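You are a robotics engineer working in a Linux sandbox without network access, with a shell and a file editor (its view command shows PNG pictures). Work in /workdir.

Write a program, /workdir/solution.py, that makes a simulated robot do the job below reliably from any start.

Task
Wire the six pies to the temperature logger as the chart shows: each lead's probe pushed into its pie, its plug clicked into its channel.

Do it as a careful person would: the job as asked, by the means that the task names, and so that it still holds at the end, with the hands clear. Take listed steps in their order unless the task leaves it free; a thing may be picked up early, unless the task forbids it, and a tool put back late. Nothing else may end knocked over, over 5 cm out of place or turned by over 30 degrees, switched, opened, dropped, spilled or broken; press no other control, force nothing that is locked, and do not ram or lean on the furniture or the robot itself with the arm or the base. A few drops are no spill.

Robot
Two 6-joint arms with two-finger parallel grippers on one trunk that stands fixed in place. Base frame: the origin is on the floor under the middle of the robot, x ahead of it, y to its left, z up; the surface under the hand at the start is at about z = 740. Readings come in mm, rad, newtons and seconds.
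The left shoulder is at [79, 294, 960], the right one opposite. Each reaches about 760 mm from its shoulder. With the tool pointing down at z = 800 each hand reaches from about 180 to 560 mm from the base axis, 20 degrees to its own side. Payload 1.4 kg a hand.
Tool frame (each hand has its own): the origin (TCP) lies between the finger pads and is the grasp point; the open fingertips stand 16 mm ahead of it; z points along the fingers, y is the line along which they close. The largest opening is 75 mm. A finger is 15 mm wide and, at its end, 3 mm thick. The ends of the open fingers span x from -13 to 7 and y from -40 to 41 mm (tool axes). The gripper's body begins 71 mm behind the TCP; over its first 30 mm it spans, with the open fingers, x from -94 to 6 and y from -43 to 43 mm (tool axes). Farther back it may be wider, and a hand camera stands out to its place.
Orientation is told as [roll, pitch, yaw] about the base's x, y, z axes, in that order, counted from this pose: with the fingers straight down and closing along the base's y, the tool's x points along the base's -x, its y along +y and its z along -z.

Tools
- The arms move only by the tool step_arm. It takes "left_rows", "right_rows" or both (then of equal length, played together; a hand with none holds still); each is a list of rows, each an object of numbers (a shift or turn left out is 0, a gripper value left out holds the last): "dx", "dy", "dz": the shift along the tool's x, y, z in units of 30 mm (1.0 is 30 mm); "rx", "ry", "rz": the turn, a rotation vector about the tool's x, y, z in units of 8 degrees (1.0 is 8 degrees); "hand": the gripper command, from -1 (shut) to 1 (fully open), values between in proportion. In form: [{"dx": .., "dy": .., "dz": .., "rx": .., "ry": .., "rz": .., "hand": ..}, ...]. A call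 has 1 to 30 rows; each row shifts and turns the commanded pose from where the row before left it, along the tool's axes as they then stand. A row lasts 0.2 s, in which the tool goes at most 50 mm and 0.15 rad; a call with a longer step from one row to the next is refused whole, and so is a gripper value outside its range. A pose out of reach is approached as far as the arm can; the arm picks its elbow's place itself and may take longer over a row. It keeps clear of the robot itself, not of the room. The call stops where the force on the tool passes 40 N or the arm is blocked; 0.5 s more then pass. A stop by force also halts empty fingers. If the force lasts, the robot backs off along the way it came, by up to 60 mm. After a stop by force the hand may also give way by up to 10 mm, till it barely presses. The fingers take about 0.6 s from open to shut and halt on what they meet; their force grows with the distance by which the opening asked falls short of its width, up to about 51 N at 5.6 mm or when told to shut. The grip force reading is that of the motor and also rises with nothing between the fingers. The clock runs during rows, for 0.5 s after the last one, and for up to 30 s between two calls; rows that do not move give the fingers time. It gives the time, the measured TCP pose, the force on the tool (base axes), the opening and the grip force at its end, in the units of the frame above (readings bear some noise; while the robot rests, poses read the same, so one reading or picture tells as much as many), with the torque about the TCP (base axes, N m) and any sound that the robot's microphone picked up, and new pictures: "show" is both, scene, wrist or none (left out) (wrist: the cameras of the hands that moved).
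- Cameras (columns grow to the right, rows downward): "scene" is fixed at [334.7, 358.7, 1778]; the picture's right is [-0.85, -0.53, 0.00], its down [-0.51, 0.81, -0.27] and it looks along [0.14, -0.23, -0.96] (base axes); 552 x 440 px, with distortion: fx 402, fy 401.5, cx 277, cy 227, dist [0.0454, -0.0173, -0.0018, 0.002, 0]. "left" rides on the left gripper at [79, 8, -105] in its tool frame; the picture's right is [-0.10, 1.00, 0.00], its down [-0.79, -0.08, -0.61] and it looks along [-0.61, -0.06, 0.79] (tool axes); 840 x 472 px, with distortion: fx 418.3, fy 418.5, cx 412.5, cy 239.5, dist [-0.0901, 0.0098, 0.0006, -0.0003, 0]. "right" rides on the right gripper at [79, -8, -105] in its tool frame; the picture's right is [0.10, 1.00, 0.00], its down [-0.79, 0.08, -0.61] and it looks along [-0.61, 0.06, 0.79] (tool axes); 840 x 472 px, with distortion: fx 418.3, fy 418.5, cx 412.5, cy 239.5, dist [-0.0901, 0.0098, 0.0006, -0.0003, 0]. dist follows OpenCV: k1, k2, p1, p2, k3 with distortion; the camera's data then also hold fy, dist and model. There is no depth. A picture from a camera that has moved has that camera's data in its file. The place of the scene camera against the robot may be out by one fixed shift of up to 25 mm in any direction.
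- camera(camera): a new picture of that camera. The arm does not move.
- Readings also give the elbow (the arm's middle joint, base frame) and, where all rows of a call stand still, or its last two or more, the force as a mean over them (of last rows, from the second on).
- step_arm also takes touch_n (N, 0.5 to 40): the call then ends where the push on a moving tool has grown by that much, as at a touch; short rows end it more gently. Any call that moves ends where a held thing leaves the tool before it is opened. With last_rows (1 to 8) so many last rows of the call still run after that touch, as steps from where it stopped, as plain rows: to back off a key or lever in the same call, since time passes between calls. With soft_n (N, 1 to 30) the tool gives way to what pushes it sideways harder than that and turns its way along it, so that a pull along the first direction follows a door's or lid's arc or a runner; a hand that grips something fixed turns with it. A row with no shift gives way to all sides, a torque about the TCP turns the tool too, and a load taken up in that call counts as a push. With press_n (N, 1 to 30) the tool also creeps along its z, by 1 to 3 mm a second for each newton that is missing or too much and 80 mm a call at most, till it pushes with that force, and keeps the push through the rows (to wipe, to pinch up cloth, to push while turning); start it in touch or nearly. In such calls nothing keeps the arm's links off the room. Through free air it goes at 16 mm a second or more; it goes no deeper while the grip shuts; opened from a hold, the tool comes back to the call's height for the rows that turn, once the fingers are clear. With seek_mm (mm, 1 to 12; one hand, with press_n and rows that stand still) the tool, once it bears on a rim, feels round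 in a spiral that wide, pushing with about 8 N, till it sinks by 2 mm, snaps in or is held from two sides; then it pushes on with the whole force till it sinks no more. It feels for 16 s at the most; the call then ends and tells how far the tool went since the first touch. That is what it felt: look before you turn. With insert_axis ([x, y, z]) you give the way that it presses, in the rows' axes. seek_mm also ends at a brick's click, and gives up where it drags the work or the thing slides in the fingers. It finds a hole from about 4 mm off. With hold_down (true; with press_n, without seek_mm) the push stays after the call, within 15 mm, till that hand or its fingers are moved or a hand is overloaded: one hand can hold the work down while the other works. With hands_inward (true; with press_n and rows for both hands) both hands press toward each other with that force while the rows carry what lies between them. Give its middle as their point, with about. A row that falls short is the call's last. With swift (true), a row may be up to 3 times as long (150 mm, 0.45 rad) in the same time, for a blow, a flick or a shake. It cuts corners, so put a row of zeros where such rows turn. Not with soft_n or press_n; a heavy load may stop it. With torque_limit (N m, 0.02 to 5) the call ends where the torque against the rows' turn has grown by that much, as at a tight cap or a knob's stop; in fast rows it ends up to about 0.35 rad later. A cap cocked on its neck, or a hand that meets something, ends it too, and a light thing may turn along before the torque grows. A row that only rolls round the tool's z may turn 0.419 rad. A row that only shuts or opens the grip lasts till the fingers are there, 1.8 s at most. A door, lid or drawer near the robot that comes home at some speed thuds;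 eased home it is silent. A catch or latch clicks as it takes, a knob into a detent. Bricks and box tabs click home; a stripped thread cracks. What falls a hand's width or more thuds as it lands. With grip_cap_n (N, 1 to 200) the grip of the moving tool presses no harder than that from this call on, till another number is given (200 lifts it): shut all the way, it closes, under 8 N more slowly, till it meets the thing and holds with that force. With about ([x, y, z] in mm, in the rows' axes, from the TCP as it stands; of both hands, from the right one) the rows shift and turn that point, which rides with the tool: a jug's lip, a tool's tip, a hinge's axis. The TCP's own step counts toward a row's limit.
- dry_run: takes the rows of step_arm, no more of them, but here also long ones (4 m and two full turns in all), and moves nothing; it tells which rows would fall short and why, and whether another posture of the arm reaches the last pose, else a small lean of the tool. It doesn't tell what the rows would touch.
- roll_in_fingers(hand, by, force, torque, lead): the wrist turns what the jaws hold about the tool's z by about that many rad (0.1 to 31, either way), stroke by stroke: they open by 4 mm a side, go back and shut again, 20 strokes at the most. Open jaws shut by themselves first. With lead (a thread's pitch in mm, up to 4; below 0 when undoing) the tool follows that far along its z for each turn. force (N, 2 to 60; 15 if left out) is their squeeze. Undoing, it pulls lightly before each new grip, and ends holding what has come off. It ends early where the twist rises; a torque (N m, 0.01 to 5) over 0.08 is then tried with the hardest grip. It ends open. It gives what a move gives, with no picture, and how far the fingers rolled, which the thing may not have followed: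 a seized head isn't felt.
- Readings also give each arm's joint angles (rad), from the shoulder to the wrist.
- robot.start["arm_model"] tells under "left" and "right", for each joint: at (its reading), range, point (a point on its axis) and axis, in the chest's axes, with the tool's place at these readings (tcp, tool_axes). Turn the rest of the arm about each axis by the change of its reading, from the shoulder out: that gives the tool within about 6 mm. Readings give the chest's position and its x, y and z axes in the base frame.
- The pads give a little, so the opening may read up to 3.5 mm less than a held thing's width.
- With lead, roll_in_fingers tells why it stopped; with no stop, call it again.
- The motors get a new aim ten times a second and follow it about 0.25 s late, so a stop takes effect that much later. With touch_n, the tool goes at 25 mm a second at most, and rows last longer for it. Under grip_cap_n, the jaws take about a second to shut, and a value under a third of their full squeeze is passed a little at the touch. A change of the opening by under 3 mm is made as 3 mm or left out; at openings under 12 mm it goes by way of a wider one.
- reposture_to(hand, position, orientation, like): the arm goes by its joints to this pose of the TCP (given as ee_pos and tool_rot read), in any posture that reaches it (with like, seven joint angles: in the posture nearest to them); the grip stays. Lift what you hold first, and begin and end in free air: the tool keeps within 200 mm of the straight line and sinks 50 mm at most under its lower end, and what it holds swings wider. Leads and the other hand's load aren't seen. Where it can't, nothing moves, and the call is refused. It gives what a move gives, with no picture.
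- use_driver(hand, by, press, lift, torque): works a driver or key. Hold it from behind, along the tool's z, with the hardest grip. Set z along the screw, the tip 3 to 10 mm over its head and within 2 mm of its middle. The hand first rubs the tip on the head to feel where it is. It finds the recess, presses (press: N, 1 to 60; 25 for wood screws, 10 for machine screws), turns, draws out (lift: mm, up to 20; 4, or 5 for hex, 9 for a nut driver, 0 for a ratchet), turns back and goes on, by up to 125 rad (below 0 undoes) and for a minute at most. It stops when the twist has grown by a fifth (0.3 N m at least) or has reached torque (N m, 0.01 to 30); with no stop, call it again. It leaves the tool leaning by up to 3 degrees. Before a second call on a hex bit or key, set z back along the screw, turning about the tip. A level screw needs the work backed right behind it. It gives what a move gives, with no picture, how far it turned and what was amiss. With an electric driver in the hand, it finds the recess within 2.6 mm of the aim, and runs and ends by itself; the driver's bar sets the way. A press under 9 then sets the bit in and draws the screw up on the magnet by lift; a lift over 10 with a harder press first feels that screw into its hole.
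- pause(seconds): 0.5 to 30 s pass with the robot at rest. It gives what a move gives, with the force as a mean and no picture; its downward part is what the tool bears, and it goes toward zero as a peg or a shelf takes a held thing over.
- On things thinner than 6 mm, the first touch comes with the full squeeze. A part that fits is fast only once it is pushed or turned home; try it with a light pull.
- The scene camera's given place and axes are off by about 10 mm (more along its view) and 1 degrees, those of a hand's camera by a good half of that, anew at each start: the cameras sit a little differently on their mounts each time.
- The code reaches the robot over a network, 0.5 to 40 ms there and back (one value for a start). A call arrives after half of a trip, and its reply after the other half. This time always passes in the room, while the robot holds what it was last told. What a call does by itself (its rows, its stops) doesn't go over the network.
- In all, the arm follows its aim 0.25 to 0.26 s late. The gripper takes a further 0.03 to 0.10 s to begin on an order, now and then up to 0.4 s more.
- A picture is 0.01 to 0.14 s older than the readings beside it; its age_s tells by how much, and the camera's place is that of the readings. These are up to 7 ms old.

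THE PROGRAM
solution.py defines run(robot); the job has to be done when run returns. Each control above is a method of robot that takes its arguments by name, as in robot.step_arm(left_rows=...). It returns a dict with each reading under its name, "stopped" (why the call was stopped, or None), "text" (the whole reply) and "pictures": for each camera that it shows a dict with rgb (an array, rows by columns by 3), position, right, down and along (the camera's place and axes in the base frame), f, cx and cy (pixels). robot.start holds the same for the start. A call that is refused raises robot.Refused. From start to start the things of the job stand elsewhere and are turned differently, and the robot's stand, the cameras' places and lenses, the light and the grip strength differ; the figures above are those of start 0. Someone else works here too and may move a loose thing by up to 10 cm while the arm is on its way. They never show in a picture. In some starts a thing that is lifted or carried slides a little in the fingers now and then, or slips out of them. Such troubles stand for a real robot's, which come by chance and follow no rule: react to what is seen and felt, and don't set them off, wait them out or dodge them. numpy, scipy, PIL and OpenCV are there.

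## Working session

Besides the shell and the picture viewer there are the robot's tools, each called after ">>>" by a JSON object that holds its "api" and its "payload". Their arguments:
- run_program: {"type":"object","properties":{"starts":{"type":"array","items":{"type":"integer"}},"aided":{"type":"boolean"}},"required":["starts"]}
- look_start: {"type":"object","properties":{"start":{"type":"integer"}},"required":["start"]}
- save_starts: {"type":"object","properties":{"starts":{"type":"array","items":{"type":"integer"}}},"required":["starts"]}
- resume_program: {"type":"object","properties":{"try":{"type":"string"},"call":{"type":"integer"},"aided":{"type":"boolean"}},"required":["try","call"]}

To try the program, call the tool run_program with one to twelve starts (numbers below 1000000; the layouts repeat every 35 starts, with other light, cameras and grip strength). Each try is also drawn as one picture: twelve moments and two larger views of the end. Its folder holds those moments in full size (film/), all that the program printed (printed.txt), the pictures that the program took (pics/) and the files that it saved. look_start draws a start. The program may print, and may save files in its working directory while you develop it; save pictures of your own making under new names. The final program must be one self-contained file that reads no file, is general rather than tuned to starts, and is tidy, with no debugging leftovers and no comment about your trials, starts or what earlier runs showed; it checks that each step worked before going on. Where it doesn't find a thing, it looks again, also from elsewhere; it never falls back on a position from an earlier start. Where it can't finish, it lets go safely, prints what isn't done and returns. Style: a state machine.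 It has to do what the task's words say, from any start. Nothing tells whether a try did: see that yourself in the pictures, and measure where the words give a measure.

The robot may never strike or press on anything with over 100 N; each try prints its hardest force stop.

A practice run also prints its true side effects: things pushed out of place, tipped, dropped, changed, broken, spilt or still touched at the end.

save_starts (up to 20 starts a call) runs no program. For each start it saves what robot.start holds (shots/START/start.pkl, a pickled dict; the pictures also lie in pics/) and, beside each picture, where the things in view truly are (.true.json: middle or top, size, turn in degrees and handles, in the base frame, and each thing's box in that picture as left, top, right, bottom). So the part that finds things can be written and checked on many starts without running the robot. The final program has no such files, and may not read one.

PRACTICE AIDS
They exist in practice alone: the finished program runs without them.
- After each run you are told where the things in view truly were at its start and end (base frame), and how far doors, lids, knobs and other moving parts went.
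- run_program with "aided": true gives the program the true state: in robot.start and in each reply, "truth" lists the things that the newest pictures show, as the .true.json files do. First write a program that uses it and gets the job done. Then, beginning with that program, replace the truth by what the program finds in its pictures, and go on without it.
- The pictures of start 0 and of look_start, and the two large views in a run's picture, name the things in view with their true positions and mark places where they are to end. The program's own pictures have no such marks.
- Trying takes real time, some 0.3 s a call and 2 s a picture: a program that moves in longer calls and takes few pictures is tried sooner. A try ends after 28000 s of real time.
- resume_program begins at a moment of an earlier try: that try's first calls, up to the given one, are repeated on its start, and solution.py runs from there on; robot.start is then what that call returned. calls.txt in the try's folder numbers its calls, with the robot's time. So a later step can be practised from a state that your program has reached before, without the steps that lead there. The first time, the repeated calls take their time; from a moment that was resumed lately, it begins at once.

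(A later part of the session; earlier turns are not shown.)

View /workdir/runs/021_start0/film.png

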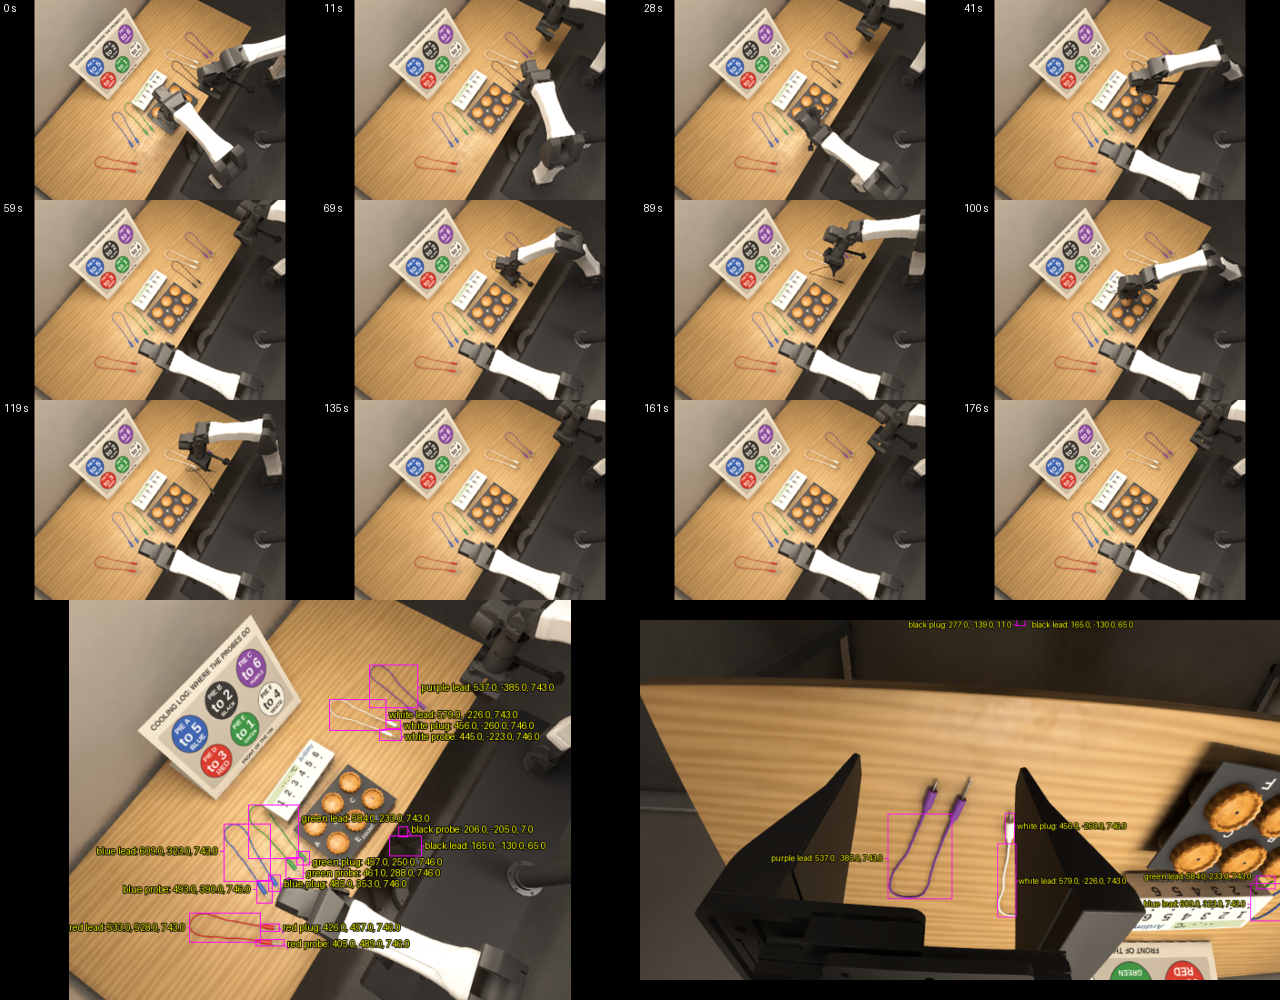

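```bash
cd /workdir; ls dev; wc -l dev/p*.py; cat dev/p1_geom.py dev/p2_arm.py
```

```text
__pycache__
build.py
core.py
ev.py
harness.py
kin.py
lib.py
mont.py
p1_geom.py
p2_arm.py
p3_ends.py
p4_survey.py
p5_pick.py
p6_pivot.py
p7_insert.py
p8_job.py
t1.py
t10.py
t11.py
t12.py
t13.py
t14.py
t15.py
t16.py
t17.py
t18.py
t19.py
t2.py
t20.py
t21.py
t22.py
t23.py
t24.py
t25.py
t26.py
t27.py
t28.py
t3.py
t4.py
t5.py
t6.py
t7.py
t8.py
t9.py
vis0.py
  311 dev/p1_geom.py
  336 dev/p2_arm.py
  276 dev/p3_ends.py
  236 dev/p4_survey.py
  167 dev/p5_pick.py
  119 dev/p6_pivot.py
  145 dev/p7_insert.py
  148 dev/p8_job.py
 1738 total
import copy
import itertools

import cv2
import numpy as np
from scipy.optimize import least_squares
from scipy.spatial.transform import Rotation
import harness as H  # dev

# Lengths are in mm, in the base frame unless said otherwise.
TABLE_Z = 740.0
PIE_Z = 791.6                    # height of the pies' holes
SOCKET_Z = PIE_Z + 3.4           # height of the logger's top
PIE_PITCH, SOCKET_PITCH = 82.0, 36.0
PIE_GRID = PIE_PITCH * np.array([[x, y, 0] for x in (.5, -.5) for y in (1, 0, -1)])   # A..F
SOCKET_ROW = SOCKET_PITCH * np.array([[0, 2.5 - i, 0] for i in range(6)])             # 1..6
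FINGERTIP = np.array([6.0, 1.5, 15.5])   # corner seen by the hand's camera, y beyond half the opening
FULL_OPENING = 75.0
UP = np.array([0.0, 0.0, 1.0])
FINGERS_DOWN = np.diag([-1.0, 1.0, -1.0])


# ---------------------------------------------------------------- geometry

def unit(v):
    v = np.asarray(v, float)
    return v / np.maximum(np.linalg.norm(v, axis=-1, keepdims=True), 1e-9)


def norm(v):
    return np.linalg.norm(v, axis=-1)


def rot(w):
    """Rotation matrices of rotation vectors."""
    w = np.asarray(w, float)
    return Rotation.from_rotvec(w.reshape(-1, 3)).as_matrix().reshape(w.shape + (3,))


def rotvec(R):
    return Rotation.from_matrix(R.reshape(-1, 3, 3)).as_rotvec().reshape(R.shape[:-1])


def turn(R, v):
    return (R @ np.asarray(v, float)[..., None])[..., 0]


def inverse(R):
    return np.swapaxes(R, -1, -2)


def orthonormal(columns):
    u, _, v = np.linalg.svd(np.array(columns, float).T)
    return u @ v


def about_z(degrees):
    return rot(np.multiply.outer(np.radians(degrees), UP))


def about_y(degrees):
    return rot(np.multiply.outer(np.radians(degrees), [0, 1, 0]))


def leaning(yaw, tilt):
    """Tool axes with the fingers leaning from straight down toward the compass direction yaw."""
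    return about_z(yaw) @ about_y(-np.asarray(tilt)) @ FINGERS_DOWN


def heading(v):
    return np.degrees(np.arctan2(v[..., 1], v[..., 0]))


def angle_between(a, b):
    return np.degrees(np.arccos(np.clip(np.sum(unit(a) * unit(b), -1), -1, 1)))


def placed(points, pose, z):
    """Points of a thing that stands at pose = (x, y, yaw) at height z."""
    return points @ about_z(pose[2]).T + [pose[0], pose[1], z]


def plane_grid(x0, x1, y0, y1, z, step):
    x, y = np.meshgrid(np.arange(x0, x1, step), np.arange(y0, y1, step), indexing="ij")
    return np.stack([x, y, np.full(x.shape, float(z))], -1)


# ---------------------------------------------------------------- arm model

class Kinematics:
    """The nominal arm; every method works on stacks of postures."""

    def __init__(self, model, chest):
        self.used = [i for i, axis in enumerate(model["axis"]) if np.any(axis)]
        self.at = np.array(model["at"])[self.used]
        self.low, self.high = np.array(model["range"])[self.used].T
        self.points = np.array(model["point"])[self.used] + chest
        self.axes = unit(np.array(model["axis"])[self.used])
        self.tcp = np.array(model["tcp"]) + chest
        self.tool = orthonormal(model["tool_axes"])

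    def forward(self, q):
        """TCP, tool axes, and a point on and the direction of each joint's axis."""
        q = np.asarray(q, float)
        turns = rot((q - self.at)[..., None] * self.axes)
        R = np.broadcast_to(np.eye(3), q.shape[:-1] + (3, 3))
        t = np.zeros(q.shape[:-1] + (3,))
        points, axes = [], []
        for k in range(6):
            points.append(R @ self.points[k] + t)
            axes.append(R @ self.axes[k])
            R = R @ turns[..., k, :, :]
            t = points[-1] - R @ self.points[k]
        return R @ self.tcp + t, R @ self.tool, np.stack(points, -2), np.stack(axes, -2)

    def solve(self, p, R, start=None):
        """Joint angles for poses, and their distance (rad) from the limits: below 0 if out of reach."""
        shape = np.broadcast_shapes(np.shape(p)[:-1], np.shape(R)[:-2])
        q = np.broadcast_to(self.at if start is None else start, shape + (6,)).copy()
        weight = np.array([1, 1, 1, 200, 200, 200.0])
        for _ in range(30):
            now_p, now_R, points, axes = self.forward(q)
            error = np.concatenate([p - now_p, rotvec(R @ inverse(now_R))], -1) * weight
            if norm(error).max() < .03:
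                break
            Jt = np.concatenate([np.cross(axes, now_p[..., None, :] - points), axes], -1) * weight
            step = np.linalg.solve(Jt @ inverse(Jt) + 30 * np.eye(6), Jt @ error[..., None])[..., 0]
            step /= np.maximum(1, np.abs(step).max(-1, keepdims=True) / .4)
            q = np.clip(q + step, self.low, self.high)
        room = np.minimum(q - self.low, self.high - q)
        room[..., 2] = np.minimum(room[..., 2], .5 * (q[..., 2] - .3))     # a stretched elbow is a limit too
        return q, np.where(norm(error) < 1, room.min(-1), -.01 * norm(error))


class Posture:
    """What the error model needs to know of joint angles q, last moved in the given directions."""

    MIDDLE = np.array([.5, .5, 1.3, 1.1, 1.57, 0])

    def __init__(self, kin, q, direction):
        p, R, self.points, self.axes = kin.forward(q)
        P, A = self.points, self.axes
        masses = [(1.0, (P[..., 1, :] + P[..., 2, :]) / 2), (.9, (P[..., 2, :] + P[..., 3, :]) / 2),
                  (.4, P[..., 4, :]), (.4, P[..., 5, :]), (.7, p + R @ [-40, 0, -90])]
        torque = np.zeros(np.shape(q))
        for link, (mass, centre) in enumerate(masses):
            moment = np.cross(centre[..., None, :] - P, -9.81e-3 * mass * UP)
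            torque += np.sum(moment * A, -1) * (np.arange(6) <= link + 1)
        d = q - self.MIDDLE
        self.terms = np.stack([np.ones_like(d), d, np.sin(2 * d), np.cos(2 * d), torque,
                               np.tanh(torque / .1), direction + 0 * d], -2)
        along = np.stack([np.broadcast_to([1.0, 0, 0], p.shape), A[..., 0, :], unit(P[..., 2, :] - P[..., 1, :]),
                          A[..., 4, :], A[..., 3, :], A[..., 4, :]], -2)
        self.across = np.stack([along, np.cross(A, along)], -3)


class Errors:
    """How the true arm and its camera differ from their readings; a vector with a prior.

    It holds the camera's mount, a shift of the arm's base, each joint's angle error as a sum
    of the terms of Posture, and the skew of each joint's axis. Angles are in degrees."""

    MEAN = np.concatenate([np.zeros(9), np.zeros(24), [0, 0, .3, .3, 0, 0], [0, .05, 0, .1, .05, .05],
                           [-.11, -.04, 0, -.03, -.08, -.02], np.zeros(12)])
    SPREAD = np.concatenate([[7, 7, 9, .9, .9, .9, 1.5, 1.5, 1.5], [2] * 6, [.9] * 6, [.3] * 12,
                             [.01, .2, .3, .6, .5, .3], [.01, .1, .1, .2, .25, .4], [.04] * 6, [.4] * 12])

    def __init__(self, values):
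        self.values = values

    def correct(self, posture, p, R):
        """True pose of something on the hand that is read at (p, R)."""
        x = self.values
        angle = np.sum(posture.terms * x[9:51].reshape(7, 6), -2)
        skew = np.sum(posture.across * x[51:].reshape(2, 6, 1), -3)
        turns = rot(np.radians(posture.axes * angle[..., None] + skew))
        for k in range(5, -1, -1):
            pivot = posture.points[..., k, :]
            p, R = pivot + turn(turns[..., k, :, :], p - pivot), turns[..., k, :, :] @ R
        return p + x[6:9], R

    def mounted(self, p, R):
        """Pose of the camera that is said to be at (p, R), as it really sits on its mount."""
        return p + R @ self.values[:3], R @ rot(np.radians(self.values[3:6]))


# ---------------------------------------------------------------- pictures

class View:
    """A picture with its camera's lens and pose (pos, and R with the columns right, down, along)."""

    def __init__(self, picture):
        self.rgb = picture["rgb"]
        self.focal = np.array([picture["f"], picture.get("fy", picture["f"])])
        self.centre = np.array([picture["cx"], picture["cy"]])
        self.dist = np.array(picture.get("dist", np.zeros(5)), float)
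        self.pos = np.array(picture["position"], float)
        self.R = orthonormal([picture["right"], picture["down"], picture["along"]])

    def pixels(self, local):
        z = np.maximum(local[..., 2], 1e-3)
        x, y = local[..., 0] / z, local[..., 1] / z
        r2 = np.minimum(x * x + y * y, 2.5)
        k1, k2, p1, p2, k3 = self.dist
        gain = 1 + r2 * (k1 + r2 * (k2 + r2 * k3))
        return np.stack([x * gain + 2 * p1 * x * y + p2 * (r2 + 2 * x * x),
                         y * gain + p1 * (r2 + 2 * y * y) + 2 * p2 * x * y], -1) * self.focal + self.centre

    def project(self, points):
        return self.pixels((np.asarray(points, float) - self.pos) @ self.R)

    def inside(self, uv, border=1):
        size = np.array(self.rgb.shape[1::-1])
        return np.all((uv >= border) & (uv <= size - 1 - border), -1)

    def rays(self, uv):
        K = np.array([[self.focal[0], 0, self.centre[0]], [0, self.focal[1], self.centre[1]], [0, 0, 1]])
        xy = cv2.undistortPoints(np.array(uv, float).reshape(-1, 1, 2), K, self.dist).reshape(-1, 2)
        return unit(np.c_[xy, np.ones(len(xy))] @ self.R.T).reshape(np.shape(uv)[:-1] + (3,))

    def on_plane(self, uv, z):
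        rays = self.rays(uv)
        return self.pos + rays * ((z - self.pos[2]) / rays[..., 2])[..., None]

    def sample(self, points, image=None):
        """The picture's values at a 2-D array of points, and which of them are in view."""
        uv = self.project(points).astype(np.float32)
        image = self.rgb if image is None else image
        return cv2.remap(image, uv[..., 0], uv[..., 1], cv2.INTER_LINEAR), self.inside(uv)


def silhouette(view, parts):
    """Where a picture shows convex parts, given by their corners."""
    mask = np.zeros(view.rgb.shape[:2], np.uint8)
< truncated lines 321-435 >
...   self.mount = (camera.pos - p) @ R, R.T @ camera.R
        self.wood = wood_colour(camera.rgb)
        self.fingertips = []          # (point in the tool frame, pixel)
        self.sightings = []           # views in which holes were measured

    def read(self, reply):
        name = self.name
        self.q = np.array(reply[name + "_joint angles"])[self.kin.used]
        R = Rotation.from_euler("xyz", reply[name + "_tool_rot"]).as_matrix() @ FINGERS_DOWN
        self.read_pose = np.array(reply[name + "_ee_pos"], float), R
        self.force = np.array(reply[name + "_force"], float)
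        self.torque = np.array(reply[name + "_ft_torque"], float)
        self.width, self.squeeze = reply[name + "_width"], reply[name + "_gripper_force"]
        if self.turning_point is None:
            self.turning_point = self.q
        travel = self.q - self.turning_point
        self.direction = np.clip(self.direction + np.where(np.abs(travel) > .004, travel / .006, 0), -1, 1)
        self.turning_point = np.where(np.abs(travel) > .004, self.q, self.turning_point)

    @property
    def pose(self):
        return self.errors.correct(Posture(self.kin, self.q, self.direction), *self.read_pose)

    @property
    def camera_mount(self):
        """The camera's true place and axes in the tool frame."""
        return self.errors.mounted(*self.mount)

    def reading_for(self, p, R):
        """Pose to command, joint angles and room to the limits for true poses."""
        aim_p, aim_R, q = np.asarray(p, float), R, self.q
        for _ in range(3):
            q, _ = self.kin.solve(aim_p, aim_R, q)
            direction = np.clip(self.direction + (q - self.q) / .006, -1, 1)
            true_p, true_R = self.errors.correct(Posture(self.kin, q, direction), aim_p, aim_R)
            aim_p, aim_R = aim_p + p - true_p, R @ inverse(true_R) @ aim_R
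        q, room = self.kin.solve(aim_p, aim_R, q)
        return aim_p, aim_R, q, np.minimum(room, room_from_frame(aim_p, aim_R))

    def room(self, p, R):
        return self.reading_for(p, R)[3]

    def path(self, waypoints, step=44.0):
        """Poses to command, a row apart, through true waypoints: straight, or by the joints where they must."""
        poses, (p0, R0), q0 = [], self.commanded, self.q
        for p, R in waypoints:
            p1, R1, q1, room = self.reading_for(p, R)
            if room < 0:
                raise Trouble("a pose is out of the %s arm's reach" % self.name)
            swing = rotvec(R0.T @ R1)
            n = max(1, int(np.ceil(max(norm(p1 - p0) / step, norm(swing) / min(.13, step / 150)))))
            share = np.arange(1, n + 1)[:, None] / n
            ps, Rs = p0 + share * (p1 - p0), R0 @ rot(share * swing)
            if n > 2 and self.kin.solve(ps, Rs, q0 + share * (q1 - q0))[1].min() < .005:
                share = np.arange(1, 2 * n + 1)[:, None] / (2 * n)
                ps, Rs = self.kin.forward(q0 + share * (q1 - q0))[:2]
                ps[-1], Rs[-1] = p1, R1
            poses += zip(ps, Rs)
            p0, R0, q0 = p1, R1, q1
        return poses

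    def in_short_steps(self, poses):
        """The poses to command, with more between them where a row would be too long."""
        steps = []
        for (p0, R0), (p1, R1) in zip([self.commanded] + poses, poses):
            swing = rotvec(R0.T @ R1)
            n = int(max(norm(p1 - p0) / 46, norm(swing) / .14)) + 1
            steps += [(p0 + k / n * (p1 - p0), R0 @ rot(k / n * swing)) for k in range(1, n + 1)]
        return steps

    def rows(self, poses, opening=None):
        """Rows of step_arm that lead through poses to command."""
        rows = []
        for p, R in poses:
            p0, R0 = self.commanded
            values = np.r_[(p - p0) @ R0 / 30, np.degrees(rotvec(R0.T @ R)) / 8]
            rows.append(dict(zip(("dx", "dy", "dz", "rx", "ry", "rz"), map(float, values))))
            if opening is not None:
                rows[-1]["hand"] = 2 * opening / FULL_OPENING - 1
            self.commanded = p, R
        return rows

    def move(self, *waypoints, step=44.0, opening=None, **options):
        return self.rig.drive({self: self.path(waypoints, step)}, opening, **options)

    def joints_for(self, pose):
        return self.kin.solve(*pose, self.q)[0]

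    def learn_sag(self, way, trust):
        """Note how far the joints hang from their aims, having last moved the given way (-1 to 1)."""
        trailing = self.joints_for(self.commanded) - self.joints_for(self.read_pose)
        self.sag = self.sag + trust * (trailing - STICKING * way - self.sag)

    def reading_near(self, p, R):
        """The pose that will be read at a true pose nearby."""
        now_p, now_R = self.pose
        return self.read_pose[0] + p - now_p, R @ now_R.T @ self.read_pose[1]

    def nudge(self, p, R, free=True, step=10.0):
        """A short move to a true pose that allows for the joints' sag and friction."""
        q, goal = self.joints_for(self.read_pose), self.joints_for(self.reading_near(p, R))
        way = np.sign(goal - q) * (np.abs(goal - q) > .0005)
        distance = norm(p - self.pose[0])
        shares = np.r_[np.linspace(0, 1, 2 + int(distance / step))[1:], 1]
        aims = q + shares[:, None] * (goal - q) + self.sag + STICKING * way
        reply = self.rig.drive({self: list(zip(*self.kin.forward(aims)[:2]))}, contact=True)
        if free and not reply["stopped"]:
            self.learn_sag(way, .5 * np.abs(way))
        H.log("nudge", self.name, f"asked {distance:.1f} left", p - self.pose[0], "F", self.force)  # dev
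        return reply

    def settle(self, p, R, tolerance=.6, rounds=3):
        """Bring the tool close to a true pose nearby."""
        for _ in range(rounds):
            if norm(self.pose[0] - p) > tolerance:
                self.nudge(p, R)

    def press(self, read_pose, forces, point=np.zeros(3)):
        """Command the tool to stay at a read pose and push with one force after the other at a point of the tool."""
        q = self.joints_for(read_pose)
        p, R, points, axes = self.kin.forward(q)
        torques = np.asarray(forces) @ np.cross(axes, (p + R @ point - points) / 1000).T
        aims = q + self.sag + torques / STIFFNESS
        return self.rig.drive({self: list(zip(*self.kin.forward(aims)[:2]))}, contact=True)

    def relax(self):
        """Stop pushing on whatever the tool touches."""
        self.press(self.read_pose, np.zeros((2, 3)))

    def stay(self, rows=1, opening=None, **options):
        return self.rig.drive({self: [self.commanded] * rows}, opening, contact=True, **options)

    def view(self, picture):
        view = View(picture)
        view.arm, view.q, view.direction = self, self.q, self.direction
        view.width, view.read_pose = self.width, (view.pos, view.R)
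        view.wood, view.mount = self.wood, self.camera_mount
        self.locate(view)
        return view

    def locate(self, view):
        posture = Posture(self.kin, view.q, view.direction)
        view.pos, view.R = self.errors.correct(posture, *self.errors.mounted(*view.read_pose))

    def look(self):
        reply = self.rig.robot.camera(camera=self.name)
        view = self.view(reply["pictures"][self.name])
        H.seen(view)  # dev
        return view

    def measure_fingertips(self, view):
        p, R = self.camera_mount
        for sign in (-1, 1):
            point = (FINGERTIP + [0, view.width / 2, 0]) * [1, sign, 1]
            pixel = find_fingertip(view.rgb, view.pixels((point - p) @ R))
            if pixel is not None:
                self.fingertips.append((point, pixel))


class Rig:
    """Both arms, and the tin and the logger by which they are calibrated."""

    def __init__(self, robot):
        self.robot = robot
        self.arms = self.left, self.right = Arm(self, "left"), Arm(self, "right")
        self.lens = View(robot.start["pictures"]["left"])
        self.tin = self.logger = None        # x, y, yaw
        self.tops = None
        self.standing = set()                # the holes in which ends stand
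        self.snapped = False                 # whether a snap has been heard since this was cleared

    def other(self, arm):
        return self.right if arm is self.left else self.left

    def drive(self, paths, opening=None, contact=False, **options):
        """Play paths of one or both arms; the last call's reply. A stop is Trouble unless contact is meant."""
        before = {arm: arm.commanded for arm in paths}
        paths = {arm: arm.in_short_steps(path) for arm, path in paths.items()}
        count = max(map(len, paths.values()))
        for first in range(0, count, 30):
            rows = {arm.name + "_rows": arm.rows((path + path[-1:] * count)[first:min(first + 30, count)], opening)
                    for arm, path in paths.items()}
            reply = self.robot.step_arm(**rows, **options)
            for arm in self.arms:
                arm.read(reply)
            self.snapped |= "snap" in reply["text"]
            if reply["stopped"]:
                break
        for arm, path in paths.items():
            (p, R), (aim_p, aim_R) = arm.read_pose, arm.commanded
            if reply["stopped"] or not contact and (norm(p - aim_p) > 20 or norm(rotvec(R.T @ aim_R)) > .09):
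                H.log("RESYNC", arm.name, reply["stopped"], p - aim_p)  # dev
                arm.commanded, arm.sag = arm.read_pose, np.zeros(6)
            elif not contact:
                way = np.tanh((arm.joints_for(path[-1]) - arm.joints_for(([before[arm]] + path)[-2])) / STICKING)
                arm.learn_sag(way, float(np.abs(way).max() > .5))
        if reply["stopped"] and not contact:
            raise Trouble(reply["stopped"])
        return reply

    @property
    def holes(self):
        """Pies A to F, then sockets 1 to 6."""
        return self.holes_at(self.tin, self.logger)

    @staticmethod
    def holes_at(tin, logger):
        return np.vstack([placed(PIE_GRID, tin, PIE_Z), placed(SOCKET_ROW, logger, SOCKET_Z)])

    def boxes(self):
        """Pose, lowest and highest corner of the tin, its pies, the logger and the chart behind it."""
        return [(self.tin, [-96, -128, TABLE_Z], [81, 128, 777]), (self.tin, [-74, -115, 777], [74, 115, 795]),
                (self.logger, [-30, -123, TABLE_Z], [60, 123, SOCKET_Z]), (self.logger, [85, -165, TABLE_Z], [150, 165, 950])]

    def clearance(self, points):
        """Distance of points from the boxes and the standing ends; below 0 inside them."""
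        distances = []
        for hole in self.holes[list(self.standing)]:
            offset = points - hole
            offset[..., 2] = np.maximum(offset[..., 2] - 42, 0)
            distances.append(norm(offset) - BODY_RADIUS)
        for pose, low, high in self.boxes():
            local = (points - [pose[0], pose[1], 0]) @ about_z(pose[2])
            outside = np.maximum(low - local, local - high)
            distances.append(norm(np.maximum(outside, 0)) + np.minimum(outside.max(-1), 0))
        return np.min(distances, 0)

    def calibrate(self):
        """Fit both arms' errors and the places of tin and logger to everything that was measured."""
        size = len(Errors.MEAN)
        data = []
        for arm in self.arms:
            views = arm.sightings
            seen = [(i, k, uv) for i, view in enumerate(views) for k, uv in view.holes.items()]
            stack = lambda get: np.array([get(view) for view in views])
            posture = Posture(arm.kin, stack(lambda v: v.q), stack(lambda v: v.direction)) if views else None
            data.append((posture, stack(lambda v: v.read_pose[0]), stack(lambda v: v.read_pose[1]),
                         [np.array(c) for c in zip(*seen)], [np.array(c) for c in zip(*arm.fingertips)]))
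        places = np.r_[self.tin, self.logger]

        def misfit(x, which):
            posture, p, R, seen, tips = data[which]
            scaled = x[6 + which * size:][:size]
            errors, parts = Errors(Errors.MEAN + scaled * Errors.SPREAD), [np.zeros((0, 2))]
            if seen:
                p, R = errors.correct(posture, *errors.mounted(p, R))
                index, hole, uv = seen
                points = self.holes_at(x[:3], x[3:6])[hole]
                parts.append((self.lens.pixels(turn(inverse(R[index]), points - p[index])) - uv) / .7)
            if tips:
                p, R = errors.mounted(*self.arms[which].mount)
                parts.append((self.lens.pixels((tips[0] - p) @ R) - tips[1]) / .5)
            r = np.vstack(parts).ravel()
            return np.r_[r / (1 + r * r / 16) ** .25, scaled]

        x = np.concatenate([places] + [(arm.errors.values - Errors.MEAN) / Errors.SPREAD for arm in self.arms])
        for _ in range(6):
            normal, gradient = np.diag(np.r_[np.full(6, 1e-3), np.zeros(2 * size)]), np.zeros(len(x))
            for which in (0, 1):
                free = np.r_[:6, 6 + which * size:6 + (which + 1) * size]
                r = misfit(x, which)
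                J = np.array([misfit(x + 1e-3 * (np.arange(len(x)) == k), which) - r for k in free]) / 1e-3
                normal[np.ix_(free, free)] += J @ J.T
                gradient[free] += J @ r
            step = np.linalg.solve(normal, gradient)
            x = x - step
            if np.abs(step).max() < .05:
                break
        self.tin, self.logger = x[:3], x[3:6]
        for which, arm in enumerate(self.arms):
            arm.errors = Errors(Errors.MEAN + x[6 + which * size:][:size] * Errors.SPREAD)
            for view in arm.sightings:
                arm.locate(view)

    def fit_view(self, view, points, pixels, spread=(30, 6)):
        """Correct a view's pose by known points; the largest misfit in pixels."""
        p, R = view.pos, view.R

        def misfit(x):
            view.pos, view.R = p + x[:3], rot(np.radians(x[3:])) @ R
            return np.r_[(view.project(points) - pixels).ravel() / .3, x / np.repeat(spread, 3)]

        misfit(least_squares(misfit, np.zeros(6)).x)
        return norm(view.project(points) - pixels).max()

    def identify_holes(self, view, reach=12.0, warp=.06):
        """Set view.holes = {index in self.holes: pixel} for the holes that the view shows."""
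        holes = self.holes
        pixels = [find_holes(view, "pie", self.tin, (85 + reach, 115 + reach)),
                  find_holes(view, "socket", self.logger, (45 + reach, 110 + reach))]
        view.holes = {}
        for first, found, z in ((0, pixels[0], PIE_Z), (6, pixels[1], SOCKET_Z)):
            if len(found) >= 2:
                pairs = match_pattern(holes[first:first + 6], view.on_plane(found, z), reach, warp, 3 + 30 * warp)
                if len(pairs) >= 3:
                    view.holes.update({first + k: found[j] for k, j in pairs.items()})
                    self.fit_view(view, holes[list(view.holes)], np.array(list(view.holes.values())))
                    reach = min(reach, 14)
        return view.holes
```

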